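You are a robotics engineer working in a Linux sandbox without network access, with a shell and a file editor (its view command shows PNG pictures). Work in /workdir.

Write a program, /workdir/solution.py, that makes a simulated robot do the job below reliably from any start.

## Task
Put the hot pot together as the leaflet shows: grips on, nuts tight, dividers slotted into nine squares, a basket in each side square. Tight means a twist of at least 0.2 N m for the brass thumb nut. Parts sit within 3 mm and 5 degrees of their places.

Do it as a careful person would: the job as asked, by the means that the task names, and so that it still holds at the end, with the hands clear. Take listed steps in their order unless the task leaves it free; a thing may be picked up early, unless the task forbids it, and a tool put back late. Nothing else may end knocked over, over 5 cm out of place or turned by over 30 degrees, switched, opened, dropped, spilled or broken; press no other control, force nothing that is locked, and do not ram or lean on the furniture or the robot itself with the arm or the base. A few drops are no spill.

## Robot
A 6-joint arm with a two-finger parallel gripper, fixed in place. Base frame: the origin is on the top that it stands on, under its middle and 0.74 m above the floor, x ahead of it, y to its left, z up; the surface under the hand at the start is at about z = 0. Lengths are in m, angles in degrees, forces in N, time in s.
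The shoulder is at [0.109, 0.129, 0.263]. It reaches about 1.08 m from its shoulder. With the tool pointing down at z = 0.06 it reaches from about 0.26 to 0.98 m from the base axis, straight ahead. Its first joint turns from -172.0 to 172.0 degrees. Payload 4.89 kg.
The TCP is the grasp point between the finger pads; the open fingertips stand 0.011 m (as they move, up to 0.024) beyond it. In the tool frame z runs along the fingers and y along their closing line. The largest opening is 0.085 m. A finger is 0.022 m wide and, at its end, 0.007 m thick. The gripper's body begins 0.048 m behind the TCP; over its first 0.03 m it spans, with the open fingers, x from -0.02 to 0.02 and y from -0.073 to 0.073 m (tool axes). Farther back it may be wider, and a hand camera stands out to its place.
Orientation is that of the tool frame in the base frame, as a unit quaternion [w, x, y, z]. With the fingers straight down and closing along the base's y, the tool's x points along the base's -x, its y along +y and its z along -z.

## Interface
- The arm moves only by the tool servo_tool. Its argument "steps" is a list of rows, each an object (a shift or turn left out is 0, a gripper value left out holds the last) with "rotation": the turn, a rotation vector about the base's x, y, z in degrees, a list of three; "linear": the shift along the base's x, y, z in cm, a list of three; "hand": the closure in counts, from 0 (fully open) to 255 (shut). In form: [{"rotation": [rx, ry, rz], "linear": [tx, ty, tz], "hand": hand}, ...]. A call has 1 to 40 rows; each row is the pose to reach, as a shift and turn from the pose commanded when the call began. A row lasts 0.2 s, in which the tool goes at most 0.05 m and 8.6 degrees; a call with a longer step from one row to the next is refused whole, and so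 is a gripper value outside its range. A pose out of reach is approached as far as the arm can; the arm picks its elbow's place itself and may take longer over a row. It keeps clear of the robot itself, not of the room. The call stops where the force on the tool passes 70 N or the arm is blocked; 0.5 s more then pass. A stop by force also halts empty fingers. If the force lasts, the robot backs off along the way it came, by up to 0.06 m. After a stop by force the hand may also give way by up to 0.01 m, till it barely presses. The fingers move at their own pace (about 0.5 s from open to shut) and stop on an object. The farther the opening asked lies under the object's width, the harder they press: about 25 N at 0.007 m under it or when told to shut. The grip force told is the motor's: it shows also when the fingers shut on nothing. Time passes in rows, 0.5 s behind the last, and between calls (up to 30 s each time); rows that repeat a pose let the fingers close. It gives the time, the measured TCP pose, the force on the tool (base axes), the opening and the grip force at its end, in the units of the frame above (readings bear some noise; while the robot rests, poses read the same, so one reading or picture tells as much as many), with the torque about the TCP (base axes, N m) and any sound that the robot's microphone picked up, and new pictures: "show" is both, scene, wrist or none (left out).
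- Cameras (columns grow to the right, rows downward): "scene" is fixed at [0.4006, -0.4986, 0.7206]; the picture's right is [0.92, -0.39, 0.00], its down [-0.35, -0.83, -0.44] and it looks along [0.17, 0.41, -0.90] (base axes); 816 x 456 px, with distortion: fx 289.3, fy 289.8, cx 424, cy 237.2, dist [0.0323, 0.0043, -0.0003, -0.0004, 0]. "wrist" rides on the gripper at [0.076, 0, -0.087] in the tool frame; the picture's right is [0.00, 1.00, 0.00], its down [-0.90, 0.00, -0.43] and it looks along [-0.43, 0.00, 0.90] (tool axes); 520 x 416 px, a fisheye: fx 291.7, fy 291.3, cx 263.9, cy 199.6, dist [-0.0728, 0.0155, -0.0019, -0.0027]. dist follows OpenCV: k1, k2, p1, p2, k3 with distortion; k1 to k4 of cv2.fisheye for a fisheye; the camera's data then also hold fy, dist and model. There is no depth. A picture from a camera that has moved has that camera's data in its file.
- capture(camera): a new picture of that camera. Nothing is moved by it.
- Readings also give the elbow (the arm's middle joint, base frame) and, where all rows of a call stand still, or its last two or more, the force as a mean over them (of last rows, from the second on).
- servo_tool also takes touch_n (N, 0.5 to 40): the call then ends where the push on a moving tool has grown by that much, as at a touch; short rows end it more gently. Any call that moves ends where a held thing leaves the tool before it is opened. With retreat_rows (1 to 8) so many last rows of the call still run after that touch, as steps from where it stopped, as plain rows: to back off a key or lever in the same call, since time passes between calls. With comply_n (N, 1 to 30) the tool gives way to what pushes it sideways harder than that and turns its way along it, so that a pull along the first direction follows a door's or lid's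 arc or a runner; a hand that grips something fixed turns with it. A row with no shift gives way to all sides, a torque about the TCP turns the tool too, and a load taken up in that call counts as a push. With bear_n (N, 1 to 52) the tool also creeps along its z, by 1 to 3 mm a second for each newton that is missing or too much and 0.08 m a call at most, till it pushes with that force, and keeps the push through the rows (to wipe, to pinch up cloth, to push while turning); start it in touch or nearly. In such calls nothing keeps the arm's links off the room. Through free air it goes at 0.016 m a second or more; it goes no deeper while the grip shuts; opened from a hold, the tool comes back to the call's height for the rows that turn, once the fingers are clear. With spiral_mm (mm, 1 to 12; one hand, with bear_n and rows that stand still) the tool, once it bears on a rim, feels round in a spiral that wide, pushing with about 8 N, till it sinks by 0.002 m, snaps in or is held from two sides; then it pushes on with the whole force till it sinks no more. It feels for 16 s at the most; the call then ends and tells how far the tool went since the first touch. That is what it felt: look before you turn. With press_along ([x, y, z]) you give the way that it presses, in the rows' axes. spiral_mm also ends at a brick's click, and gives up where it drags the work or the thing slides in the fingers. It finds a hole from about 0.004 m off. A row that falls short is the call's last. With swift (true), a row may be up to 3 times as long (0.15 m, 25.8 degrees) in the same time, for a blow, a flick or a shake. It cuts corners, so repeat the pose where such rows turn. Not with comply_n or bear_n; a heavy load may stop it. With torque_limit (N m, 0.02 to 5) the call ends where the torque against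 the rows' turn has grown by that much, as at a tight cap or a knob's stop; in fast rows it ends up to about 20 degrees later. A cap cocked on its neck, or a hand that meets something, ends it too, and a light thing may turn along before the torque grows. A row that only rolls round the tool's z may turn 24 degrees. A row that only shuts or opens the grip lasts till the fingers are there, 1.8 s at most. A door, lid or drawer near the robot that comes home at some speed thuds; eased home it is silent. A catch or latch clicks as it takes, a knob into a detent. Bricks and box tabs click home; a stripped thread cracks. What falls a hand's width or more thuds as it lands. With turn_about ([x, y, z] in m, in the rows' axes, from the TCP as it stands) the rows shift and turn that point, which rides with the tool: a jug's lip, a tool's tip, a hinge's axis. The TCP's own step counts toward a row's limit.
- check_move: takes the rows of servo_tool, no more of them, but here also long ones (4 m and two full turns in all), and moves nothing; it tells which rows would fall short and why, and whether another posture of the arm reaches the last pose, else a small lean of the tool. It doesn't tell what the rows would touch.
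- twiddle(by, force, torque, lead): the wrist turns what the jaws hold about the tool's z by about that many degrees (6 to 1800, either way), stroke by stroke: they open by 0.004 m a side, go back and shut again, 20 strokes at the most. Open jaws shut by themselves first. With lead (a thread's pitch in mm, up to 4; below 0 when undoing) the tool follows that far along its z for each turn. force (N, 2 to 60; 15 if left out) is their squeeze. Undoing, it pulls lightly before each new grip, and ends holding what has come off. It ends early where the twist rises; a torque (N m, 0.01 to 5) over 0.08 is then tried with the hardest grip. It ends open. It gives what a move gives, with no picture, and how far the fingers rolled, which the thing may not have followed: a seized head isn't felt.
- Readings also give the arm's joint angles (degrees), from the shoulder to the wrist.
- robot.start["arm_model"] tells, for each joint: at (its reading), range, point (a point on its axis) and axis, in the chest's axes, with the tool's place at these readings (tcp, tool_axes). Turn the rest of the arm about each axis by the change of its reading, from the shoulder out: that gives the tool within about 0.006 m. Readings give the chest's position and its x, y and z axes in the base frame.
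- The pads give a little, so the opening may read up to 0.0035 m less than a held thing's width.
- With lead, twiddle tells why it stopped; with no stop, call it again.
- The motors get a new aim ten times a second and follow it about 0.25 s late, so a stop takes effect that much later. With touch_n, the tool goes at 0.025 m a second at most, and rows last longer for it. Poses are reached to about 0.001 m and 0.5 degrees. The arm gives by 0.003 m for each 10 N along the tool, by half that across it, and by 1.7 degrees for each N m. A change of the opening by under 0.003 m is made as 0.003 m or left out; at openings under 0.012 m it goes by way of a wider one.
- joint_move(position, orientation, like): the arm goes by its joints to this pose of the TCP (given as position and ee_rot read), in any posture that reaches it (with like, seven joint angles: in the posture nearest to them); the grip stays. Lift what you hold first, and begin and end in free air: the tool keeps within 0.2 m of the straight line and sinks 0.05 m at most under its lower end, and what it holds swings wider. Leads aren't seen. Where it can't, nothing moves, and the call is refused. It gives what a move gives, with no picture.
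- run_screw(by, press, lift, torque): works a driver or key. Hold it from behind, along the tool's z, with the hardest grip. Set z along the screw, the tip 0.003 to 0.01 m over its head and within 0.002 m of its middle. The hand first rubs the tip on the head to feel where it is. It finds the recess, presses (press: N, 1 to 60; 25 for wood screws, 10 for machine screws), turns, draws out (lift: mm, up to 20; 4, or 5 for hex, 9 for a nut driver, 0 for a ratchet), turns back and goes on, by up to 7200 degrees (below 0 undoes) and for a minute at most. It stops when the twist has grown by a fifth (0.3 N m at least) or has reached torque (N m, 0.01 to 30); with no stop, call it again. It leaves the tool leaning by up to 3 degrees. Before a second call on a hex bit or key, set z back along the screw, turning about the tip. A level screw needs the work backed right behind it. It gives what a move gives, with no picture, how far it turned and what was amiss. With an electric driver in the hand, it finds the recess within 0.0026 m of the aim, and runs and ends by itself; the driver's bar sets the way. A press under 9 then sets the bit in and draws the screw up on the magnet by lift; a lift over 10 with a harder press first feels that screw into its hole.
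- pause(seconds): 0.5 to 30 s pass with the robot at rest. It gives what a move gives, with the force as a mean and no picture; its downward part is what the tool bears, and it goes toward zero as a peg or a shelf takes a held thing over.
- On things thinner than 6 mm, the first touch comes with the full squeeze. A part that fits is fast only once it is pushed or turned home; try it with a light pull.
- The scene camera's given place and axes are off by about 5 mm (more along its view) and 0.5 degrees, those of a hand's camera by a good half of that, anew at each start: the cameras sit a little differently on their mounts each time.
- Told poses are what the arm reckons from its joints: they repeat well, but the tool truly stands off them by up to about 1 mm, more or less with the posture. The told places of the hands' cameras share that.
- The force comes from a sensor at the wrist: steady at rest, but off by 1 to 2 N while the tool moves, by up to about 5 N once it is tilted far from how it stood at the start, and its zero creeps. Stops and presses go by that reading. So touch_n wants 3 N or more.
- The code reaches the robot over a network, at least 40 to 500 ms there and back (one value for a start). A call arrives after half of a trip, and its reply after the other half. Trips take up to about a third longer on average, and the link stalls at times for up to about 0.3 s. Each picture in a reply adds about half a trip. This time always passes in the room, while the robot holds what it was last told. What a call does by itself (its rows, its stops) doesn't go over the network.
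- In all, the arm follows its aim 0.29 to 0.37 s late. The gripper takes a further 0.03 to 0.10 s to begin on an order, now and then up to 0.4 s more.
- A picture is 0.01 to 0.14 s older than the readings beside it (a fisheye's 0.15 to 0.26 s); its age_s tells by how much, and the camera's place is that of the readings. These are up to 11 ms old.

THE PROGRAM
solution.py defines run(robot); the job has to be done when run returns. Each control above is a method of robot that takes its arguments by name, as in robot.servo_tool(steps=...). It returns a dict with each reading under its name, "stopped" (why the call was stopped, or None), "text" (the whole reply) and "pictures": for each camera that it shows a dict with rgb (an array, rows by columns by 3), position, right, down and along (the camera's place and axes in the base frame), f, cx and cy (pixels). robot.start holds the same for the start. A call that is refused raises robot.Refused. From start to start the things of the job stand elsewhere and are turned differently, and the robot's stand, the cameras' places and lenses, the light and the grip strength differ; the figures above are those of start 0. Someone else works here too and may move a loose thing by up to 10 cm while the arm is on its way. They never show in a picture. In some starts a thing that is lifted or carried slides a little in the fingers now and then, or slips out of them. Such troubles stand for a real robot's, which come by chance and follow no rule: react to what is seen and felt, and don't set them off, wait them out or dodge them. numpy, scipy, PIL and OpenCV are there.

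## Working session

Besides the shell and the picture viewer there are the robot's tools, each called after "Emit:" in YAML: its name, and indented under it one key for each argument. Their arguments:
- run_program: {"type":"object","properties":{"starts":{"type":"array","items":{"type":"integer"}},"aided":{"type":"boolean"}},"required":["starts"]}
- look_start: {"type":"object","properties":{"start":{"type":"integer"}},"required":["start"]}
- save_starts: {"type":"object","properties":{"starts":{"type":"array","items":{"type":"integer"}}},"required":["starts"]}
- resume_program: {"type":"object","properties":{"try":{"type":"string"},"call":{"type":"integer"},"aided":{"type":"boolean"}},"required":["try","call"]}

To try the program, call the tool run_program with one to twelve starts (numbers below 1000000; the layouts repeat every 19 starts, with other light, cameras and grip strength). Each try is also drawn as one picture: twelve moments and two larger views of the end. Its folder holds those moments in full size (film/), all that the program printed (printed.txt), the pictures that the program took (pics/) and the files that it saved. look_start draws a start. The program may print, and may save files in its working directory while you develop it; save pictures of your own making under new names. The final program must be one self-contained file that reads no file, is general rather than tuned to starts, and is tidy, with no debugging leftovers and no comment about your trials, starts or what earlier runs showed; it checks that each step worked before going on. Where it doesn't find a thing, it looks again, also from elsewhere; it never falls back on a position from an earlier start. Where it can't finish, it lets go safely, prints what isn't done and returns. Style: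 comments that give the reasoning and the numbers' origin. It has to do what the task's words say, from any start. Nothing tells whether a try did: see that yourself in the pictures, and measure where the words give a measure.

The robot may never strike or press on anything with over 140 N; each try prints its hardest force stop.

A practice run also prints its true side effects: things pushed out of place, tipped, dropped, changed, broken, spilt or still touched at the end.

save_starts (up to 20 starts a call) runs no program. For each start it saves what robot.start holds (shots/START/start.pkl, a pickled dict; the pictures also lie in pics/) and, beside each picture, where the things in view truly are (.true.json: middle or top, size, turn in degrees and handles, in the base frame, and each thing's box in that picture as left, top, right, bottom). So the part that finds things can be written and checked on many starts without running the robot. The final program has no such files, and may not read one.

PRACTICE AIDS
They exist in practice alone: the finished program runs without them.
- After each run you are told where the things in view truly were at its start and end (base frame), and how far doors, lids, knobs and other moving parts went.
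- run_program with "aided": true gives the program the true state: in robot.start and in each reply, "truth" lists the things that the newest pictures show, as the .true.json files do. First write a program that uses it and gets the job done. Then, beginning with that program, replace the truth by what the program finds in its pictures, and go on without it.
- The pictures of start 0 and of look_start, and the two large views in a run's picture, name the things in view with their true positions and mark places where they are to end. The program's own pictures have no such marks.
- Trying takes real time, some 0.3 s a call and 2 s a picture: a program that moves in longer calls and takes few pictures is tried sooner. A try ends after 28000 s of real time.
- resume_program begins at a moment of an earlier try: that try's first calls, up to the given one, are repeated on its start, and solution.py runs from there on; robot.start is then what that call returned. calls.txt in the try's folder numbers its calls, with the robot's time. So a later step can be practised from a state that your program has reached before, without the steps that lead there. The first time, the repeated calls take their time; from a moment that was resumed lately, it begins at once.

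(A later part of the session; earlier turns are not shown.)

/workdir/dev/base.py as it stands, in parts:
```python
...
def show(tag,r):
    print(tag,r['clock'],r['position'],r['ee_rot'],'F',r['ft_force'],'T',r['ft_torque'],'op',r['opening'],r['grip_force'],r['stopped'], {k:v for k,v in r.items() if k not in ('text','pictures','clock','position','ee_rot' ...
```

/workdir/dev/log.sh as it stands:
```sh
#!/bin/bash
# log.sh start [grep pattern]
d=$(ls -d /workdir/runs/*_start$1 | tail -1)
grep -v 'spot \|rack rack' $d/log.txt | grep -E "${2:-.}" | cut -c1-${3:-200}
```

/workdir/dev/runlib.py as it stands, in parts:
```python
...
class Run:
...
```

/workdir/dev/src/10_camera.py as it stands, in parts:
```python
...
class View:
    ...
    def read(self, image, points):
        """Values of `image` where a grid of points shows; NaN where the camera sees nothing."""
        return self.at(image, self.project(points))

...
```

```bash
cd /workdir/dev; cat src/55_fallen.py; cat rl.py
```

```text
# ---------------------------------------------------------------------------------- fallen parts
# A part that has slipped out of the fingers may lie anywhere and any way up.

TABLE = [block((0.0, 0.0), 0.0, 0.0, 0.0, 0.0, 5.0)]
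COMPASS = heading(np.arange(0.0, 360.0, 22.5))[:, :2]


def in_sight(points, eye, blocks):
    """Whether nothing of these obstacles hides each point; the last 8 mm don't count."""
    steps = np.arange(0.008, 0.12, 0.002)[:, None, None]
    return (distance(points + steps * unit(eye - points), blocks) > 0).all(0)


def patches(view, kind):
    """The pixels of each patch that has this kind's colour."""
    mask = (view.looks[PATCHES[kind][0]] > 0.4) & view.free
    labels, _ = ndimage.label(ndimage.binary_closing(mask, iterations=2))
    found = [np.transpose(pixels[::-1]) for pixels in ndimage.value_indices(labels, ignore_value=0).values()]
    return [pixels for pixels in found if len(pixels) > 25]


def size_of(kind):
    return np.linalg.norm(BODIES[kind] - MIDDLES[kind] * UP, axis=1).max()


def crossings(views, kind, spot, reach, blocks):
    """Points near a spot, and outside these obstacles, at which the lines of sight to such
    patches in two pictures meet; those with most of the colour round them first."""
    sights = [[(view.place, view.rays(pixels.mean(0))) for pixels in patches(view, kind)] for view in views]
    points = []
    for first, second in itertools.combinations(sights, 2):
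        for (a, ray_a), (b, ray_b) in itertools.product(first, second):
            s, t = np.linalg.lstsq(np.column_stack([ray_a, -ray_b]), b - a, rcond=None)[0]
            point, gap = (a + s * ray_a + b + t * ray_b) / 2, np.linalg.norm(a + s * ray_a - b - t * ray_b)
            if gap < 0.015 and -0.01 < point[2] < 0.19 and apart(point, spot) < reach and distance(point, blocks) > 0:
                points.append(point)

    def colour(point):
        round_it = point + rings((0.003, 0.0), (0.007, 0.0))[None]
        return sum(np.nansum(view.read(view.looks[PATCHES[kind][0]], round_it)) for view in views)

    points.sort(key=colour, reverse=True)
    return [p for k, p in enumerate(points) if all(np.linalg.norm(p - q) > size_of(kind) for q in points[:k])]


def cup_shows(views, basket):
    """How speckled the pictures are where a basket's perforated cup would be."""
    x, y, z = np.meshgrid(*[np.linspace(-0.016, 0.016, 5)] * 3)
    points = basket.point(np.stack([x, y, z + BASKET_RIM / 2], -1).reshape(25, 5, 3))
    greys = [np.log(view.rgb[..., 1] + 10.0) for view in views]
    specks = [view.read(cv2.blur(np.abs(grey - cv2.medianBlur(grey, 5)), (5, 5)), points)
              for view, grey in zip(views, greys)]
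    return np.median(np.nan_to_num(specks), axis=(1, 2)).mean()


# The ways in which each part comes to lie, as turns about its y and x, and how far off those it is
# at times when it leans on something. A silhouette from above hardly tells a slight lean.
LIES = {"grip": ([(0, 0), (0, 90), (40, 0), (-40, 0)], (6.0, 10.0)),
        "nut": ([(0, 0), (0, 180), (0, 90), (0, -90)], (5.0, 5.0)),
        "basket": ([(0, 0), (0, 180), (0, 90), (0, -90), (0, 45), (0, -45)], (20.0, 20.0))}


def fit_body(views, kind, middle, blocks):
    """Turns and shifts a part till it rests on something and, in each picture, its coloured body
    reaches as far every way as the patch near `middle` does. Returns the part and the share of
    those reaches that fit."""
    seen = []
    for view in views:
        spot, reach = view.project(middle), view.focal[0] * size_of(kind) / np.linalg.norm(middle - view.place)
        near = [(np.linalg.norm(pixels - spot, axis=1).min(), pixels) for pixels in patches(view, kind)]
        gap, pixels = min(near, key=lambda pair: pair[0], default=(math.inf, None))
        if gap < reach:
            pixels = pixels[np.linalg.norm(pixels - spot, axis=1) < 2 * reach]
            seen.append((view, (pixels @ COMPASS.T).max(0) + 0.5))
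    if len(seen) < 2:
        return None, 0.0
    blocks = [b for b in blocks if distance(middle, [b]) < 0.11] + TABLE
    lies, leans = LIES[kind]

    def misses(part):
        body = part.point(BODIES[kind])
        miss = np.concatenate([(view.project(body) @ COMPASS.T).max(0) - reaches for view, reaches in seen])
        return miss - np.tanh(miss).mean()             # blur makes all patches a little too wide or narrow

    def costs(part, soft):
        # A patch is often too small, being partly hidden or in deep shade, but seldom too large.
        # A basket may also lie on its stem, which is not among its points.
        miss = misses(part) / soft
        resting = distance(part.skin, blocks).min() / (0.004 if kind == "basket" else 0.001) / soft
        return np.append(softened(miss) * np.where(miss < 0, 1.5, 1.0), 3.0 * softened(resting))

    def settled(part):
        scale, state = spread(0.02, 0.02, 0.02, *leans, 0.0 if kind in ROUND_KINDS else 30.0), np.zeros(6)
        for soft in (4.0, 1.0):
            fitted = least_squares(lambda x: np.append(costs(part.nudged(x * scale), soft), 2.0 * softened(x / 2.0)),
                                   state, max_nfev=20)
            state = fitted.x
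        part = part.nudged(state * scale)
        return 2 * fitted.cost - (1500.0 * cup_shows(views, part) if kind == "basket" else 0.0), part

    fits = []
    for lie in lies:
        turns = Rotation.from_euler("ZYX", [(yaw, *lie) for yaw in range(0, 180, 15)], degrees=True).as_matrix()
        fits.append(settled(min((centred(kind, middle, axes) for axes in turns),
                                key=lambda part: (softened(misses(part) / 4.0) ** 2).sum())))
    part = min(fits, key=lambda pair: pair[0])[1]
    note('body', part, part.tilt, len(seen), [(round(c), round(p.tilt)) for c, p in fits])  #DBG
    return part, (np.abs(misses(part)) < 2.0).sum() / (len(COMPASS) * max(3, len(seen)))


class Edges:
    """Where several pictures show edges, by their direction. A divider mirrors what is round it,
    so it has no colour to be known by."""
    BINS = 12

    def __init__(self, views, known):
        self.views, self.maps = views, []
        for view in views:
            image = np.log(cv2.GaussianBlur(view.rgb, (0, 0), 0.8) + 20.0)
            image = np.stack([image.mean(-1), 2.0 * image @ np.float32(NOT_GREEN)], -1)
            slope_y, slope_x = np.gradient(image, axis=(0, 1))
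            blind = cv2.dilate((~view.free).astype(np.uint8), np.ones((5, 5), np.uint8))
            for divider in known:
                rim = view.project(divider.point(DIVIDER_RIM[0])).round().astype(np.int32)
                cv2.polylines(blind, [rim], True, 1, 5)
            maps = []
            for c, s, _ in heading(np.arange(self.BINS) * 180.0 / self.BINS):
                clean = np.abs(slope_y * c - slope_x * s) - 1.5 * np.abs(slope_x * c + slope_y * s)
                strength = np.sqrt(ramp(clean.max(-1), 0.005, 0.09)) * (blind == 0)
                maps.append(cv2.GaussianBlur(strength.astype(np.float32), (0, 0), 0.8))
            self.maps.append(np.array(maps))

    def along(self, points, directions, exact=False, weights=None):
        """How plainly, in the mean over the pictures, an edge runs through each point that way."""
        values = []
        for view, maps in zip(self.views, self.maps):
            pixels = view.project(points)
            turn = bearing(view.project(points + 0.001 * directions) - pixels)
            index = [np.round(turn * self.BINS / 180.0) % self.BINS, pixels[..., 1], pixels[..., 0]]
            values.append(ndimage.map_coordinates(maps, index, order=int(exact)))
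        return np.average(values, 0, weights)

    def score(self, divider):
        return self.along(divider.point(DIVIDER_RIM[0]), DIVIDER_RIM[1] @ divider.axes.T, exact=True).mean()

    def strokes(self, view):
        """The lines of sight to both ends of each straight piece of edge in a picture."""
        images = (view.rgb.mean(-1) * 1.2, 128.0 + 3.0 * view.rgb @ NOT_GREEN)
        found = [cv2.createLineSegmentDetector().detect(np.clip(image, 0, 255).astype(np.uint8))[0] for image in images]
        ends = np.vstack([np.zeros((0, 1, 4)), *(lines for lines in found if lines is not None)]).reshape(-1, 2, 2)
        return view.rays(ends[np.linalg.norm(ends[:, 0] - ends[:, 1], axis=1) > 22])

    def lines(self, spot, reach, shunned):
        """The plainest straight edges in space near a spot and off the shunned obstacles, as (middle,
        direction). The plane through a stroke in one picture cuts that through a stroke in another."""
        middles, directions = [], []
        for (a, rays_a), (b, rays_b) in itertools.permutations([(v.place, self.strokes(v)) for v in self.views], 2):
            normals = unit(np.cross(rays_b[:, 0], rays_b[:, 1]))
            facing = np.einsum("iek,jk->ije", rays_a, normals) + 1e-9
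            ends = a + rays_a[:, None] * ((normals @ (b - a))[None, :, None] / facing)[..., None]
            middle, direction = ends.mean(2), unit(ends[:, :, 1] - ends[:, :, 0])
            sight = unit(middle - b)
            inside = np.einsum("ijk,jk->ij", sight, unit(rays_b.sum(1))) > (rays_b[:, 0] * rays_b[:, 1]).sum(1)
            good = (inside & (np.abs(direction[..., 2]) < 0.65) & (np.abs(middle[..., 2] - 0.06) < 0.07)
                    & (np.linalg.norm((middle - spot)[..., :2], axis=-1) < reach))
            middles.append(middle[good])
            directions.append(direction[good])
        middles, directions = np.vstack(middles), np.vstack(directions)
        if not len(middles):
            return []
        steps = np.linspace(-0.06, 0.06, 13)[:, None, None]
        scores = self.along(middles + steps * directions, directions).mean(0) * (distance(middles, shunned) > 0.008)
        lines = []
        while len(lines) < 40 and scores.max() > 0.15:
            middle, direction = middles[scores.argmax()], directions[scores.argmax()]
            lines.append((middle, direction))
            scores[(np.linalg.norm(np.cross(middles - middle, direction), axis=1) < 0.005)
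                   & (np.abs(directions @ direction) > 0.998)] = 0.0
        return lines

    def plate_on(self, middle, direction):
        """The divider that fits best with one of its long edges on this line."""
        side = unit(np.cross(UP, direction))
        c, s, _ = heading(np.arange(0.0, 360.0, 2.0)).T
        ups = c[:, None] * side + s[:, None] * np.cross(direction, side)
        ups = ups[middle[2] + DIVIDER_HEIGHT * ups[:, 2] > -0.006]
        steps = np.linspace(-0.07, 0.07, 15)[:, None, None]
        up = ups[self.along(middle + DIVIDER_HEIGHT * ups + steps * direction, direction).mean(0).argmax()]
        axes = np.column_stack([direction, np.cross(up, direction), up])
        places = middle + np.arange(-0.1, 0.1, 0.0015)[:, None] * direction
        scores = self.along(places[:, None] + DIVIDER_RIM[0] @ axes.T, DIVIDER_RIM[1] @ axes.T).mean(1)
        return Thing("divider", places[scores.argmax()], axes)

    def plate_in(self, pot):
        """The divider that fits best flat on the pot's floor, where it is steel on steel and its
        edges are too faint to be followed. It has only a few millimetres of play there."""
        turns = [Rotation.from_euler("ZX", (yaw, 90.0), degrees=True).as_matrix() for yaw in np.arange(0.0, 360.0, 1.5)]
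        plates = [centred("divider", pot.place + (POT_FLOOR + 0.001) * UP + across * axes[:, 2], axes)
                  for axes in turns for across in np.linspace(-0.006, 0.006, 7)]
        return max(sorted(plates, key=self.score)[-60:], key=lambda plate: self.score(plate) + self.slots(plate))

    def settled(self, divider):
        scale = spread(0.002, 0.002, 0.002, 3.0, 1.0, 1.0)
        options = {"initial_simplex": np.vstack([np.zeros(6), np.eye(6)]), "xatol": 0.05, "maxfev": 250}
        step = minimize(lambda x: -self.score(divider.nudged(x * scale)), np.zeros(6), method="Nelder-Mead",
                        options=options).x
        return divider.nudged(step * scale)

    def slots(self, divider):
        """How plainly slots show in a divider's upper half, by the pictures that see its faces."""
        weights = [(unit(view.place - divider.middle) @ divider.axes[:, 1]) ** 4 + 1e-6 for view in self.views]

        def edges_at(*offsets):
            along = np.add.outer([SLOT_X, -SLOT_X], offsets).ravel()
            points = itertools.product(along, [0.0], np.linspace(0.034, 0.054, 8))
            return self.along(divider.point(list(points)), divider.axes[:, 2], True, weights).mean()

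        return edges_at(-0.0014, 0.0014) - edges_at(-0.009, 0.009)


def divider_rim():
    """Points round a divider, short of its chamfers, and the edge's direction at each."""
    x, z = DIVIDER_HALF, DIVIDER_HEIGHT
    edges = [((0.005 - x, 0, 0), (x - 0.005, 0, 0), 24), ((x, 0, 0.005), (x, 0, z - 0.005), 10),
             ((x - 0.005, 0, z), (0.005 - x, 0, z), 24), ((-x, 0, z - 0.005), (-x, 0, 0.005), 10)]
    return (np.vstack([np.linspace(a, b, count) for a, b, count in edges]),
            np.vstack([np.tile(unit(np.subtract(b, a)), (count, 1)) for a, b, count in edges]))


DIVIDER_RIM = divider_rim()


def fit_plates(views, spot, reach, pot, known, blocks, shunned):
    """Guesses at a divider near a spot that is none of the known ones, with its slots towards its
    own z, and how plainly each shows (0.4 counts). The leaflet has to be shunned, as its ruled
    lines would pass for one; so would the edges of the robot's plate, which counts as 3 cm wider.
    So do the table's edges and the wall's foot from afar, but a look from close by, with its short
    reach, asks for slots: those score over 0.45 on a divider in the open and up to 0.16 on anything
    else. In the pot and among the other dividers they show less plainly."""
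    edges, plate = Edges(views, known), [[*STAND[0][:6], 0.03, 0.02]]

    def worth(divider):
        sunk = np.clip(-distance(divider.skin, blocks + TABLE + plate) - 0.003, 0.0, 0.005).mean()
        return edges.score(divider) - 100.0 * sunk

    guesses = []
    rough = sorted((edges.plate_on(*line) for line in edges.lines(spot, reach, shunned + plate)), key=worth)[-5:]
    if rough:
        best = max(map(edges.settled, rough), key=worth)
        best = max((best, best.flipped()), key=edges.slots)
        note('plate', best, best.tilt, [worth(d) for d in rough], worth(best), edges.slots(best), 0.0)  #DBG
        hemmed_in = any(apart(best.middle, thing.place) < 0.15 for thing in (pot, *known))
        if worth(best) > 0.4 and (edges.slots(best) > (0.12 if hemmed_in else 0.25) or reach > 0.1):
            guesses.append((best, worth(best) + edges.slots(best)))
    if apart(pot.place, spot) < reach:
        flat = edges.plate_in(pot)
        note('inpot', flat, edges.score(flat), edges.slots(flat))  #DBG
        guesses.append((flat, 0.3 + edges.slots(flat)))
    return guesses


exec(open('/workdir/dev/runlib.py').read())
exec(open('/workdir/dev/src/90_job.py').read())
_d=open('/workdir/dev/src/dbg.py').read(); exec(_d[_d.index('def _fmt'):_d.index('def note')])
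note=lambda *a:print(*[_fmt(x) for x in a])
```

```bash
cd /workdir/dev; cat src/85_recover.py
```

```text
# ---------------------------------------------------------------------------------- recovering

MOST_LEAN = 63.0                               # of the tool, beyond which the wrist comes too low
X, Y = np.eye(3)[:2]
ROUND = heading(np.arange(0.0, 180.0, 15.0))

# Where a part that lies any way up can be pinched: (point, closing line, width, cost). Holds far
# from the middle cost more, since the part may pivot in them.
HOLDS = {"grip": [([x, 0.0, MIDDLES["grip"]], axis, width, 80.0 * abs(x)) for x in (0.0, 0.028, -0.028)
                  for axis, width in ((Y, 2 * GRIP_HALF[1]), (UP, GRIP_HEIGHT))]
         + [(MIDDLES["grip"] * UP, X, 2 * GRIP_HALF[0], 4.0)],
         "nut": [(MIDDLES["nut"] * UP, axis, 2 * NUT_RADIUS, 0.0) for axis in ROUND]
         + [(NUT_HEIGHT / 2 * UP, UP, NUT_HEIGHT, 3.0)],
         "basket": [(MIDDLES["basket"] * UP, axis, 2 * KNOB_RADIUS, 0.0) for axis in ROUND]
         + [(BASKET_RIM / 2 * UP, axis, 2 * BASKET_RADIUS, 6.0) for axis in ROUND],
         "divider": [([x, 0.0, z], axis, width, 50.0 * abs(x)) for x in (0.0, 0.05, -0.05, 0.07, -0.07, 0.09, -0.09)
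                     for z, axis, width in ((DIVIDER_HEIGHT - 0.006, Y, 0.002), (0.006, Y, 0.002),
                                            (DIVIDER_HEIGHT / 2, UP, DIVIDER_HEIGHT))]}

Pinch = collections.namedtuple("Pinch", "cost pose width opening held")


def turned(axis, angle):
    return Rotation.from_rotvec(np.radians(angle) * np.asarray(axis)).as_matrix()


def lean_of(axes):
    return np.degrees(np.arccos(np.clip(-axes[..., 2, 2], -1.0, 1.0)))


def pinches(part):
    """Ways to pinch a part from above or at a slant, deep between the pads or at their very tips.
    The pads may take a divider's faces askew, as it turns into line with them when lifted."""
    found = []
    for point, axis, width, cost in HOLDS[part.kind]:
        across = Y if abs(axis[0]) > 0.99 else unit(np.cross(axis, np.cross(X, axis)))
        skews = (0, 15, -15, 30, -30) if width < 0.003 else (0,)
        sides = (0.0,) if part.kind == "divider" else (0.0, 0.007, -0.007)
        for sign, turn, skew in itertools.product((1, -1), range(0, 360, 15), skews):
            opening = min(0.085, width + (0.010 if width == DIVIDER_HEIGHT else 0.015) + 0.0002 * abs(skew))
            own = turned(axis, turn) @ np.column_stack([across, sign * axis, np.cross(across, sign * axis)])
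            axes = part.axes @ turned(X, skew) @ own
            if lean_of(axes) > MOST_LEAN:
                continue
            for side, past in itertools.product(sides, (0.008, 0.005, 0.002)):
                on_pad = np.array([side, 0.0, finger_reach(width) - past])
                effort = cost + (lean_of(axes) / 35) ** 2 + abs(skew) / 15 + 150 * abs(side) + 400 * (0.008 - past)
                found.append(Pinch(effort, pose_of(part.point(point) - axes @ on_pad, axes), width, opening,
                                   Thing(part.kind, on_pad - point @ own, own.T)))
    return found


def corner_at(point, opening, yaw, pitch=0.0, roll=0.0):
    """The pose that has the lowest part of the fingertips (22 mm by 7 mm each) at a point."""
    pose = make_pose(point, yaw, pitch, roll)
    axes = tool_axes(pose)
    corner = -np.sign(axes[2, :2].round(3)) * [0.011, opening / 2 + 0.007]
    return shifted(pose, -axes @ [*corner, finger_reach(opening)])


def edge_pinches(divider):
    """A divider that lies flat stands only 2 mm proud. The pads' square ends ride up on so low an
    edge, but their corners bite; and as it may pivot on those, they have to take it at its middle.
    These poses have the corners level with its face."""
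    found = []
    for x, turn, pitch in itertools.product((0.0, 0.008, -0.008), (0.0, 180.0), (-12, 12, -20, -30)):
        point = divider.point([x, 0.0, MIDDLES["divider"]]) + 0.001 * UP
        pose = corner_at(point, DIVIDER_HEIGHT, bearing(divider.axes[:, 0]) + turn, pitch)
        found.append(Pinch(50.0 * abs(x) + abs(pitch + 12) / 100, pose, DIVIDER_HEIGHT, DIVIDER_HEIGHT + 0.008,
                           in_tool(divider, raised(pose, -0.002))))
    return found


def taps(part):
    """An opening, and poses just over a part from which fingertips set so can press on it. Two that
    stand apart keep a divider from turning."""
    yaw = bearing(part.axes[:, 0])
    if part.kind == "divider":
        return 0.03, [corner_at(part.point([x, 0.0, MIDDLES["divider"]]) + 0.005 * UP, 0.03, yaw + turn)
                      for x in (0.0, 0.025, -0.025, 0.05, -0.05, 0.07, -0.07) for turn in (90, -90, 0, 180)]
    top = part.skin[part.skin[:, 2] > part.skin[:, 2].max() - 0.003].mean(0)
    leans = ((0, 0), (-20, 0), (20, 0), (0, 20), (0, -20), (-40, 0), (0, 40), (0, -40))
    return 0.0, [corner_at(top + 0.006 * UP, 0.0, yaw + turn, *lean) for lean in leans for turn in range(0, 360, 20)]


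def backed(poses, by):
    """Poses drawn back along their own fingers."""
    return shifted(poses, -by * tool_axes(poses)[..., 2])


def gap_to(points, balls):
    return (np.linalg.norm(points[:, None] - balls[:, :3], axis=-1) - balls[:, 3]).min()


class Rescuer(Fitter):
    """Finds a part that has fallen or lies awkwardly, and stands it up on a free spot. Each time
    that it has let go of the part it looks at it anew, so it does not matter how the part settles."""
    misses = 0                     # tries at the part since the hand last had hold of it

    def look_around(self, target, away, tilts, yaw):
        """Pictures of a point from four sides, each at the first tilt that has it in plain sight.
        For sides that the arm can't get to, those between them stand in, and last the view from above."""
        views, blocks = [], self.details()
        stations = [(yaw + turn, tilts) for turn in (0, 90, 180, 270, 315, 225, 135, 45)]
        for side, choice in [*stations, (yaw, [0])]:
            eyes = [target + away * turned(heading(side + 90.0), -tilt) @ UP for tilt in choice]
            clear = [tilt for tilt, eye in zip(choice, eyes) if in_sight(target[None], eye, blocks)]
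            turns = TURNS[:3] if any(choice) else TURNS
            with contextlib.suppress(NoWay):
                views.append(self.look_at(target, away, side + turns, clear or [min(choice)]))
            if len(views) == 4:
                break
        return views

    def seen_near(self, views, kind, spot, reach):
        """Parts of a kind near a spot that are not where one is known to be, the plainest first."""
        if len(views) < 2:
            return []
        if kind == "divider":
            shunned = STAND + [b for thing in self.room for b in blocks_of(thing)]
            fits = fit_plates(views, spot, reach, self.pot, self.racked + self.fitted(kind), self.details(), shunned)
        else:
            known = [part for part in self.parts if part.kind == kind] + self.fitted(kind)
            views = [view.without([part.point(BODIES[kind]) for part in known]) for view in views]
            fits = [fit_body(views, kind, point, self.details())
                    for point in crossings(views, kind, spot, reach, self.details())[:3]]
        note('near', [(part, share) for part, share in fits])  #DBG
        return [part for part, share in sorted(fits, key=lambda pair: -pair[1]) if share > 0.4]

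    def measure_stray(self, views=()):
        """Looks at the stray from close by and at a slant; tells whether it is there."""
        kind, middle = self.stray.kind, self.stray.middle
        yaw = bearing(self.stray.axes[:, 0])
        yaw += 90.0 * round(wrap(self.arm.pose[3] - yaw) / 90.0)
        close = self.look_around(middle, 0.2 if kind in ("grip", "nut") else 0.26, (40, 25, 10, 55), yaw)
        found = self.seen_near(close if len(close) > 2 else [*close, *views], kind, middle, 0.07)
        self.stray = found[0] if found else None
        return bool(found)

    def locate(self, kind, spot):
        """Looks for a stray part where it was last seen, then round a spot, then all over the table.
        If it isn't found, and wasn't lost on the pot, it may stand with the others after all."""
        if self.stray and self.measure_stray():
            return
        for centre in [spot, *self.table_pieces()]:
            inward = min(1.0, 0.85 / apart(centre, SHOULDER))
            target = (SHOULDER + inward * (centre - SHOULDER)) * [1, 1, 0] + 0.08 * UP
            views = self.look_around(target, 0.29, (25, 10), self.arm.pose[3])
            for self.stray in self.seen_near(views, kind, target, 0.3):
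                if self.measure_stray(views):
                    break
            if views:
                self.update_parts(views, target, 0.2)
            if self.stray:
                return
        if apart(spot, self.pot.place) > LUG_END:
            self.lost = None
        raise Trouble(f"the {kind} is nowhere to be seen")

    def table_round(self, centre, half, radius):
        """A coarse plan of the table, and for each cell the table's share within `radius` of it."""
        plan = Plan(self.overview, centre, half + radius, 0.0, 0.02)
        return plan, plan.mean_over(plan.share("table"), ring(0.0, radius), radius, 0.0)

    def free_spots(self, room):
        """Places well on the table that have this much room round them. The arm gets round a spot
        most easily at about 0.6 m from its first joint, and not too far right, where the pole is."""
        plan, table = self.table_round(self.pot.place, 0.4, room + 0.05)
        gaps, out = distance(plan.points, self.blocks(but=[self.stray]) + STAND), plan.points - SHOULDER
        awkward = (np.maximum(0.0, np.abs(np.linalg.norm(out[..., :2], axis=-1) - 0.6) - 0.1)
                   + 0.2 * ramp(bearing(out), -55.0, -100.0)
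                   + 0.1 * np.linalg.norm(plan.points - self.arm.point, axis=-1))
        worth = 1.0 + np.minimum(gaps, room + 0.06) - awkward
        best = plan.peaks(lambda _: worth, [0.0], 0.0, 0.07, (table > 0.75) & (gaps > room))
        return [place for _, place, _ in best[:10]]

    def can_pinch(self, poses, opening, width, blocks):
        """For poses at which the jaws shut or open, the least gap on the hand's way there."""
        gaps = np.minimum(*[clearance(poses, hand_balls(jaws), blocks) for jaws in (opening, width)])
        for way in (backed(poses, 0.015), *(raised(backed(poses, 0.03), lift) for lift in (0.0, 0.025, 0.05, 0.1))):
            free = gaps > 0
            if free.any():
                gaps[free] = np.minimum(gaps[free], clearance(way[free], hand_balls(opening), blocks))
        return gaps

    def lies_flat(self, part):
        floor = POT_FLOOR if apart(part.middle, self.pot.place) < RIM_RADIUS else 0.0
        return part.kind == "divider" and part.skin[:, 2].max() < floor + 0.005

    def laid_flat(self, divider):
        floor = POT_FLOOR if apart(divider.middle, self.pot.place) < RIM_RADIUS else 0.0
        x, y = heading(bearing(divider.axes[:, 0])), np.sign(divider.axes[2, 1]) * UP
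        middle = np.array([*divider.middle[:2], floor + 0.001])
        return centred("divider", middle, np.column_stack([x, y, np.cross(x, y)]))

    def free_pinches(self, part):
        """The pinches with which the hand gets to a part, the best first."""
        floor = block(part.place, 0.0, 0.0, 0.0, -0.001, 5.0)
        blocks = [b for b in self.details() if distance(part.middle, [b]) < 0.35]
        options = edge_pinches(part) if self.lies_flat(part) else pinches(part)
        jaws, found = operator.attrgetter("width", "opening"), []
        for (width, opening), group in itertools.groupby(sorted(options, key=jaws), jaws):
            body = hand_balls(width)[hand_balls(width)[:, 2] < -0.03]
            group = [pinch for pinch in group if gap_to(pinch.held.skin, body) > 0.002]
            poses = np.array([pinch.pose for pinch in group]).reshape(-1, 6)
            gaps = self.can_pinch(poses, opening, width, blocks)
            over_floor = clearance(poses, hand_balls(width), [floor])
            found += [pinch._replace(cost=pinch.cost + 500.0 * max(0.0, 0.006 - gap))
                      for pinch, gap, over in zip(group, gaps, over_floor) if gap > 0.0005 and over > 0]
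        return sorted(found, key=lambda pinch: pinch.cost)

    def table_pose(self, held, width, up, slack, spots):
        """The best pose for letting go of a part on the table, with `up` (in the tool's axes)
        within `slack` of upright; or None. A nut or basket that is laid on its side has to leave
        room for the hand to lean in from its top."""
        lean = math.degrees(math.acos(np.clip(-up[2], -1.0, 1.0)))
        opening, blocks = min(0.085, width + 0.012), self.blocks(but=[self.stray])
        for eased in np.linspace(0.0, min(slack, lean), 4):
            if lean - eased > MOST_LEAN:
                continue
            upward = turned(unit(np.cross(UP, up) + 1e-9), eased) @ up
            balls, skin = hand_balls(opening), held.skin
            height = max(-(skin @ upward).min(), (balls[:, 3] - balls[:, :3] @ upward).max() - 0.002)
            if height + (skin @ upward).min() > 0.005:
                continue           # the hand would meet the table first, and the part would fall
            leans = np.degrees([math.asin(-upward[0]), math.atan2(-upward[1], -upward[2])])
            for spot in spots:
                poses = np.array([make_pose(height * UP, yaw, *leans) for yaw in np.arange(0.0, 360.0, 20.0)])
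                poses[:, :2] = (spot - tool_axes(poses) @ skin.mean(0))[:, :2]
                gaps = np.minimum(self.can_pinch(poses, opening, width, blocks), posture(poses)[0] / 2)
                if held.kind in ROUND_KINDS and abs(up @ held.axes[:, 2]) < 0.5:
                    tops = bearing(tool_axes(poses) @ held.axes[:, 2])
                    next_poses = np.array([make_pose(spot + 0.03 * UP, yaw, -45.0) for yaw in tops])
                    gaps = np.minimum(gaps, clearance(next_poses, balls, blocks))
                if gaps.max() > 0.003:
                    return poses[np.argmax(np.minimum(gaps, 0.015) - 0.002 * self.turning(poses) - (gaps <= 0.003))]
        return None

    def rim_places(self):
        """Where a divider can lie across the pot's rim, either face up, with its top edge standing
        17 mm out over it, so that the hand can take it by its faces and stand it up. Those that
        the hand gets at in the most ways come first."""
        rated = []
        for turn in (90, -90, 105, -105, 75, -75, 120, -120, 60, -60):     # clear of the nuts
            out = heading(self.pot.yaw + turn)
            pair = [Thing("divider", self.pot.place + 0.075 * out + (RIM_TOP + 0.001) * UP,
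                          np.column_stack([side * np.cross(UP, out), side * UP, out])) for side in (1, -1)]
            ways = sum(pinch.held.axes[2, 2] < -0.7 for pinch in self.free_pinches(pair[0]))
            if ways:
                rated.append((min(ways, 12), pair))
        return [place for _, pair in sorted(rated, key=lambda entry: -entry[0]) for place in pair]

    def plan_move(self, part, skip):
        """A pinch and a pose at which to let go that bring a part nearer to standing upright: at
        once if that can be done; else by way of its side (a nut) or of the pot's rim (a divider);
        else just out into the open; or None. The `skip` best pinches have failed before."""
        spots = self.free_spots(0.12 if part.kind == "divider" else 0.06)
        options = self.free_pinches(part)

        def on_table(up, slack):
            return lambda pinch: self.table_pose(pinch.held, pinch.width, up(pinch.held.axes), slack, spots)

        def on_rim(pinch):
            poses = np.array([tool_pose(pinch.held, place) for place in rim]).reshape(-1, 6)
            poses = poses[lean_of(tool_axes(poses)) < MOST_LEAN]
            free = self.can_pinch(poses, pinch.opening, pinch.width, self.details()) > 0.0005
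            return poses[free][0] if free.any() and pinch.width > 0.003 else None

        def nearer(axis):
            return -axis * np.sign(axis[2] + 1e-9)

        def gets_there(pinch, goal):
            over = raised(backed(pinch.pose, 0.03), 0.1)
            carrying = np.vstack([hand_balls(pinch.width), load_balls(pinch.held)])
            return (self.way(self.arm.pose, over, hand_balls(pinch.opening)) is not None
                    and self.way(raised(pinch.pose, 0.09), raised(goal, 0.075), carrying) is not None)

        if part.kind == "divider":
            stages = [on_table(lambda axes: axes[:, 2], 0.0), on_rim, on_table(lambda axes: nearer(axes[:, 1]), 55.0)]
        elif part.kind == "grip":
            stages = [on_table(lambda axes: nearer(axes[:, 2]), 48.0)]
        else:
            stages = [on_table(lambda axes: axes[:, 2], 15.0),
                      on_table(lambda axes: unit(axes[2, 2] * axes[:, 2] - UP + 1e-9), 12.0),
                      on_table(lambda axes: -axes[:, 2], 15.0)]
        for stage in stages:
            rim = self.rim_places() if stage is on_rim else []
            tried, plans = set(), []
            for pinch in options:
                key = (pinch.width, *pinch.held.axes.round(2).ravel())
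                goal = None if key in tried else stage(pinch)
                if goal is None:
                    continue
                tried.add(key)
                if gets_there(pinch, goal):
                    plans.append((pinch.cost + (lean_of(tool_axes(goal)) / 35) ** 2, pinch, goal))
                if len(plans) > 5 + skip:
                    break
            if plans:
                note('stage', stages.index(stage), len(options), len(plans))  #DBG
                return sorted(plans, key=lambda plan: plan[0])[skip % len(plans)][1:]
        return None

    def reach_in(self, pose):
        """Goes to just behind a pose among the pot's or the rack's pieces, coming from above."""
        near = backed(pose, 0.03)
        self.travel([raised(near, lift) for lift in (0.05, 0.075, 0.1, 0.13)])
        if self.arm.feel(near, 6.0, pace=0.005):
            raise Trouble("the hand met something on its way down")
        self.arm.settle_on(near)

    def lift_out(self):
        """Lifts what is held, first 2 cm the way in which it comes free most easily."""
        start, blocks = self.arm.pose, self.details() + TABLE
        skin = self.load(self.held).skin

        def ease(step):
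            way = np.array([step / 3, step, step + 0.02 * UP, step + 0.04 * UP, step + 0.07 * UP])
            hand = clearance(shifted(start, way), hand_balls(self.width), blocks)
            load = distance(skin + way[:, None], blocks).min(1)
            return np.minimum(hand, 0.003).sum() + np.minimum(load, 0.003).sum() + 0.1 * step[2]

        step = max([0.02 * UP, *rings((0.012, 0.016), (0.018, 0.008))[::2]], key=ease)
        note('lift', step * 1e3)  #DBG
        out = shifted(start, step)
        if self.arm.feel(out, 15.0) or self.arm.feel(raised(out, 0.07), 15.0, pace=0.005):
            self.arm.feel(start, 8.0)
            kind, self.held = self.held.kind, None
            raise Trouble(f"the {kind} is caught on something")

    def pinch(self, pinch, flat):
        self.arm.jaws(pinch.opening)
        self.reach_in(pinch.pose)
        self.arm.feel(pinch.pose, 6.0)
        if np.linalg.norm(self.arm.point - pinch.pose[:3]) > 0.004:
            raise Trouble("the fingers met something short of the part")
        if flat:
            # The corners find the level of what it lies on. They swing down by 2 mm as they close
            # in, and would jam there under the squeeze, so the hand first comes up by as much.
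            self.arm.feel(raised(pinch.pose, -0.008), 3.0, pace=0.001)
            self.arm.servo([{"linear": [0.0, 0.0, 0.2]}] * 3)
        note('pinch', pinch.pose, pinch.width, pinch.held.place * 1e3)  #DBG
        if not self.arm.shut_on(pinch.width, over=0.008):
            raise Trouble(f"the jaws shut to {self.arm.opening * 1000:.1f} mm, which is no {pinch.held.kind}")
        self.width, self.held = pinch.width, pinch.held
        self.lift_out()
        self.stray = self.lost = None

    def room_round(self, divider):
        """The gap that the hand would keep on pinching the edges of a divider laid flat here."""
        options = edge_pinches(self.laid_flat(divider))
        poses = np.array([pinch.pose for pinch in options if pinch.cost < 0.3])
        return self.can_pinch(poses, options[0].opening, options[0].width, self.details()).max()

    def in_the_open(self, part, blocks):
        """Whether a part that lies here leaves the hand room to spare."""
        if part.kind == "divider":
            return distance(self.laid_flat(part).skin, blocks).min() > 0.005 and self.room_round(part) > 0.02
        standing = [b for b in blocks if b[5] > part.skin[:, 2].min() + 0.003]
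        column = part.middle * [1, 1, 0] + np.outer([0.01, LUG_TOP], UP)
        return distance(column, standing + STAND).min() > 0.055 and 0.35 < apart(part.middle, SHOULDER) < 0.9

    def drags(self, part):
        """Ways to slide a part into the open, the shortest first, as (opening, pose, shifts): first
        along itself, if need be, and then straight. It may graze things on the way."""
        blocks = [b for b in self.details() if distance(part.middle, [b]) < 0.45]
        opening, poses = taps(part)
        poses = np.array(poses)[self.can_pinch(np.array(poses), opening, opening, blocks) > 0.002]
        plan, table = self.table_round(part.middle, 0.18, 0.06)
        ground = (table > 0.4) | (np.linalg.norm(plan.points - self.pot.place, axis=-1) < RIM_RADIUS / 2)
        least, lengthwise = min(0.0, distance(part.skin, blocks).min()) - 0.002, heading(bearing(part.axes[:, 0]))
        for way in sorted((plan.points[ground] - part.middle) * [1, 1, 0], key=np.linalg.norm):
            there = Thing(part.kind, part.place + way, part.axes)
            if np.linalg.norm(way) < 0.025 or not self.in_the_open(there, blocks):
                continue
            for corner in (way / 2, *np.outer([0.03, -0.03, 0.07, -0.07, 0.12, -0.12], lengthwise)):
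                shifts = np.vstack([np.linspace(0.0, corner, 18), np.linspace(corner, way, 18)])
                if distance(part.skin + shifts[:, None], blocks).min() > least:
                    yield from ((opening, pose, shifts) for pose in poses
                                if self.can_pinch(shifted(pose, shifts), opening, opening, blocks).min() > 0.002)

    def drag(self, part):
        """Slides a part under the pads, which hold better on it than it does on the table; tells
        whether there was a way to do that."""
        for opening, pose, shifts in itertools.islice(self.drags(part), 6):
            self.arm.jaws(opening)
            with contextlib.suppress(NoWay):
                self.reach_in(pose)
                self.arm.feel(raised(pose, -0.01), 4.0)
                self.stray.place += shifts[-1]
                self.arm.servo(self.arm.rows_to(shifted(self.arm.pose, shifts)), bear_n=10.0, press_along=[0, 0, -1])
                note('dragged', shifts[17] * 1e3, shifts[-1] * 1e3, self.arm.pose, self.arm.reading['ft_force'])  #DBG
                self.arm.straight(raised(self.arm.pose, 0.005))
                self.back_off()
                return True
        return False

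    def set_down(self, goal):
        """Feels the held part down till it stands, and loosens the jaws."""
        self.travel([raised(goal, lift) for lift in (0.05, 0.075, 0.1)])
        self.arm.settle_on(raised(goal, 0.02))
        self.press_down(goal[2], 4.0)
        note('set down', self.arm.pose, (self.arm.point[2] - goal[2]) * 1e3)  #DBG
        self.stray, self.held = self.load(self.held), None
        self.lost = self.stray.middle
        self.arm.straight(raised(self.arm.pose, 0.001))
        self.arm.jaws(min(0.085, self.width + 0.012))

    def back_off(self):
        """Loosens the jaws and, from among the things, draws the hand back along its fingers and up."""
        self.held = None
        if self.arm.opening < 0.08:
            self.arm.jaws(max(0.014, self.arm.opening + 0.005))
        if self.arm.point[2] < OVER_PARTS:
            self.arm.feel(backed(self.arm.pose, 0.03), 15.0, pace=0.005)
            self.arm.straight(from_polar(above(to_polar(self.arm.pose), self.arm.point[2] + 0.08)[None])[0])

    def take_anew(self):
        """Shifts the loose jaws along a divider that stands on the table, to hold it as usual; its
        end then shows right under the camera."""
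        divider = upright("divider", self.stray.middle * [1, 1, 0], self.stray.yaw)
        turn = 0 if abs(wrap(self.arm.pose[3] - divider.yaw)) < 90 else 180
        grasp = Grasp(divider, turn, -25, 0.002, 0.014, 0.0)
        self.arm.straight(grasp.pose)
        self.close_on(grasp)
        self.stray = self.lost = None
        shift, plain = divider_shift(self.arm.look(), self.load(self.held), (near_end(divider, self.arm.axes),))
        note('anew', shift * 1e3, plain)  #DBG
        if plain > 0.3:
            self.held = self.held.moved(np.array([shift, 0, 0, 0, 0, 0]))
        self.arm.straight(raised(self.arm.pose, 0.11))

    def put_aside(self):
        """Stands the held part on a free spot, from where it can be taken anew."""
        kind = self.held.kind
        goal = self.table_pose(self.held, self.width, self.held.axes[:, 2], 0.0 if kind == "divider" else 15.0,
                               self.free_spots(0.12 if kind == "divider" else 0.06))
        if goal is None:
            raise Trouble(f"there is no free spot for the {kind}")
        self.set_down(goal)

    def make_room(self):
        """A divider that has fallen in beside the first one leaves the fingers no room. That one
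        then goes back into the rack for the time being; tells whether this was the case."""
        stray = self.stray
        if len(self.fitted("divider")) != 1 or apart(stray.middle, self.pot.place) > RIM_RADIUS:
            return False
        choices = [Grasp(divider, 0, self.emptied.pitch, 0.002, 0.012, 0.0) for divider in self.filled[-1].on(self.pot)]
        self.arm.jaws(0.012)
        self.close_on(choices[self.travel([raised(grasp.pose, HOVER) for grasp in choices])])
        self.filled.pop()
        self.arm.feel(raised(self.arm.pose, 0.11), 15.0, pace=0.004)
        self.set_down(self.emptied.pose)
        self.racked.append(self.stray)
        self.stray, self.lost = stray, stray.middle
        self.back_off()
        return True

    def seat_under(self, part, seats):
        """The one of these seats on which a part sits properly, if any."""
        for seat in seats:
            off = min(np.linalg.norm(part.place - place.place) + 0.0005 * part.tilt
                      + (0.0 if part.kind in ROUND_KINDS else 0.001 * abs(wrap(part.yaw - place.yaw)))
                      for place in seat.on(self.pot))
            if off < 0.01 and self.sits(seat, lambda: self.look_at(part.middle, 0.2)):
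                return seat
        return None

    def stands_ready(self, part, seats):
        """Whether a part stands so that it can be fetched as usual; if so, it is listed for that."""
        if part.kind == "divider":
            along, across, _ = np.abs((part.middle - self.rack.place) @ self.rack.axes)
            high = abs(part.middle[2] + DIVIDER_HEIGHT / 2 - RACK_TOP)
            return part.tilt < 7 and high < 0.003 and along < 0.03 and across < 0.07
        standing = upright(part.kind, part.place * [1, 1, 0], part.yaw)
        if part.tilt < 10 and abs(part.place[2]) < 0.003 and self.best_grasp(
                [standing], seats[0].on(self.pot), lambda _: self.blocks(but=[self.stray])):
            self.parts.append(standing)
            return True
        return False

    def recover(self, seats):
        """Finds the lost part and, unless it is fine where it lies, moves it once. Returns the seat
        that it turns out to sit on, if any. A divider that is stood up stays in the hand."""
        kind = seats[0].kind
        self.arm.jaws(0.085)
        self.look_into_pot(self.arm.pose[3])
        self.locate(kind, self.lost)
        part, self.lost = self.stray, self.stray.middle
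        if (kind == "grip" and part.tilt > 90) or (kind == "divider" and not seats[0].slots_up):
            part = part.flipped()
        note('located', part, part.tilt)  #DBG
        seat = self.seat_under(part, seats)
        if seat:
            return seat
        if self.stands_ready(part, seats):
            self.stray = self.lost = None
            return None
        flat, skip = self.lies_flat(part), self.misses
        self.misses += 1           # till a pinch holds
        if flat:
            part = self.laid_flat(part)
        if not (self.racked or self.fitted("divider")) and self.rack and apart(part.middle, self.rack.place) < 0.3:
            self.find_dividers()
        # What a divider lies against may have been moved by its fall, so the hand wants room to spare.
        low = kind == "divider" and part.middle[2] < 0.016
        cramped = self.room_round(part) < 0.012 if flat else low and skip % 2 == 0
        if (cramped or (skip == 2 and not flat)) and self.drag(part):
            return None
        plan = self.plan_move(part, skip)
        if not plan:
            if self.drag(part) or self.make_room():
                return None
            raise Trouble(f"the hand cannot get at the {kind} where it lies")
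        pinch, goal = plan
        self.pinch(pinch, flat)
        self.misses = 0
        self.set_down(goal)
        self.move_on()
        return None

    def move_on(self):
        """After setting a part down: a divider that stands would fall, so the hand stays on it."""
        if self.stray.kind == "divider" and self.stray.tilt < 5:
            self.take_anew()
        else:
            self.back_off()
```

```bash
cd /workdir/dev; cat runlib.py | head -80; ./log.sh 118 '' 200 | awk -F'[][ ]' '$2>=183 && $2<=216' | head -60
```

```text
exec(open('/workdir/dev/lib.py').read())
def mount_of(run):
    l=[x for x in open(f'/workdir/runs/{run}/log.txt') if 'calib' in x][0]
    a=re.findall(r'\[([-\d. e]+)\]',l.split('calib')[1]); m=np.array(a[0].split(),float)*1e-3; r=np.radians(np.array(a[1].split(),float)); return np.r_[m,r]
class Run:
    def __init__(s,run):
        if not os.path.isdir(f'/workdir/runs/{run}'): run=os.path.basename(sorted(glob.glob(f'/workdir/runs/*_start{run}'))[-1])
        s.run=run; s.calls=pickle.load(open(f'/workdir/runs/{run}/calls.pkl','rb')); s.by={c[0]:c for c in s.calls}
        try: s.mount=mount_of(run)
        except Exception: s.mount=np.zeros(6)
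        ns=[c[0] for c in s.calls if 'wrist' in (c[3].get('pictures') or {})]
        at={tuple(np.round(json.load(open(p[:-4]+".json"))["position"],5))+(round(json.load(open(p[:-4]+".json")).get("age_s",0),3),):p for p in pics(run)}
        key=lambda d:tuple(np.round(d["position"],5))+(round(d.get("age_s",0),3),)
        s.png=dict(zip(ns,pics(run)[1:])) if len(pics(run))==len(ns)+1 else {n:at[key(s.by[n][3]["pictures"]["wrist"])] for n in ns if key(s.by[n][3]["pictures"]["wrist"]) in at}
    def arm(s,n):
        class R: start=s.by[n][3]
        a=Arm(R); a.mount=s.mount; return a
    def view(s,n): return view_of(s.png[n],s.by[n][3]['opening'],s.mount)
    def img(s,n):
        im=cv2.imread(s.png[n]); cv2.putText(im,str(n),(230,410),0,0.7,(0,255,255),2); return im
    def truth(s,n,name=''): return [(t['name'],t['centre'],t['yaw'],t['tilt']) for t in s.by[n][3].get('truth',[]) if name in t['name']]
    def show(s,ns,cols=3):
        tile([s.img(n) for n in ns if n in s.png],cols)
    def last(s,k,upto=10**9): return [n for n in s.png if n<=upto][-k:]
def drawfit(r,n,t,S=2,reach=3,box=(0,0,520,330)):
    v=r.view(n); x0,y0,w,h=box
    im=cv2.resize(r.img(n)[y0:y0+h,x0:x0+w],None,fx=S,fy=S,interpolation=cv2.INTER_CUBIC)
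    pts,edges,nor=trace(v,t,reach)[:3]
    f=lambda u:tuple(np.round(((u-[x0,y0]+.5)*S-.5)*16).astype(int))
    for u in v.project(t.point(OUTLINES[t.kind][0]((v.place-t.place)@t.axes)[:,0])): cv2.circle(im,f(u),12,(255,255,0),-1,cv2.LINE_AA,4)
    miss=((v.project(t.point(pts))-edges)*nor).sum(1)
    for u,m in zip(edges,miss): cv2.circle(im,f(u),24,(0,0,255) if abs(m)<1 else (255,0,255),-1,cv2.LINE_AA,4)
    return im

def job_at(r,n,state=None):
    class R: start=r.by[n][3]
    j=Job(R); j.arm.mount=r.mount
    d=state or pickle.load(open(f'/workdir/runs/{r.run}/state{n}.pkl','rb')); T=lambda t:t and Thing(*t)
    j.pot,j.rack,j.stray=T(d['pot']),T(d['rack']),T(d['stray'])
    for k in ('room','parts','racked'): setattr(j,k,[T(t) for t in d[k]])
    j.filled=[SEATS[i] for i in d['filled']]; j.arm.bias=d['bias']; j.arm.take(j.arm.reading); j.misses=d['misses']
    j.overview=[r.view(k) for k in list(r.png)[:d['n']]]
    return j,T(d['part'])
[185 741.9] hover -0.125 0.9655
[185 741.9] dip (0.6476)
[191 755.0] shut 0.002 0.0019 32.4 [  0.4   -0.15   0.07  -3.02 -20.17  -0.05] (-0.9 0.5 0.8)
[191 755.0] grasp divider[392.9,-153.8,10.0 yaw -183.00 tilt 0.0,0.0] 180 -20
[193 761.3]   STOP servo_tool stopped in row 17: the held thing left the tool (0.2764 -0.5003 0.1452) (0.3 -0.3 0.2) 0
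[193 761.3] TROUBLE it slipped out of the fingers 
[193 761.3] == divider True None
[194 763.1] == divider False [ 0.2759 -0.5007  0.1452]
[197 768.7] pot pot with two grips[312.1,-496.1,-0.1 yaw -269.44 tilt 0.0,0.0] 1 [-0.0132 -0.1516 -0.0627]
[206 794.5] plate divider[275.8,-504.0,57.8 yaw -269.27 tilt -0.2,-0.2] 179.7 (0.5194 0.5503 0.6241 0.6349 0.6661) 0.6877 0.005131 0
[206 794.5] inpot divider[335.1,-496.1,5.0 yaw -90.00 tilt 0.0,57.3] 0.3107 0.02038
[206 794.5] near ((divider[275.8,-504.0,57.8 yaw -269.27 tilt -0.2,-0.2] 0.6929) (divider[335.1,-496.1,5.0 yaw -90.00 tilt 0.0,57.3] 0.3204))
[214 816.2] plate divider[274.4,-487.5,61.6 yaw -269.76 tilt 0.2,-0.8] 179.2 (0.4675 0.4801 0.5262 0.5888 0.6141) 0.631 0.01845 0
[214 816.2] inpot divider[335.1,-495.5,5.0 yaw -71.57 tilt 0.0,57.3] 0.3121 0.005856
[214 816.2] near ((divider[335.1,-495.5,5.0 yaw -71.57 tilt 0.0,57.3] 0.3059))
```

```bash
cd /workdir/dev; cat > /tmp/a.py <<'E'
exec(open('rl.py').read())
r=Run('062_start118')
ns=[n for n in r.png if 194<=n<=214]; print(ns)
r.show(ns[:9],3)
E
python /tmp/a.py
```

```text
[197, 199, 201, 203, 206, 208, 210, 212, 214]
```

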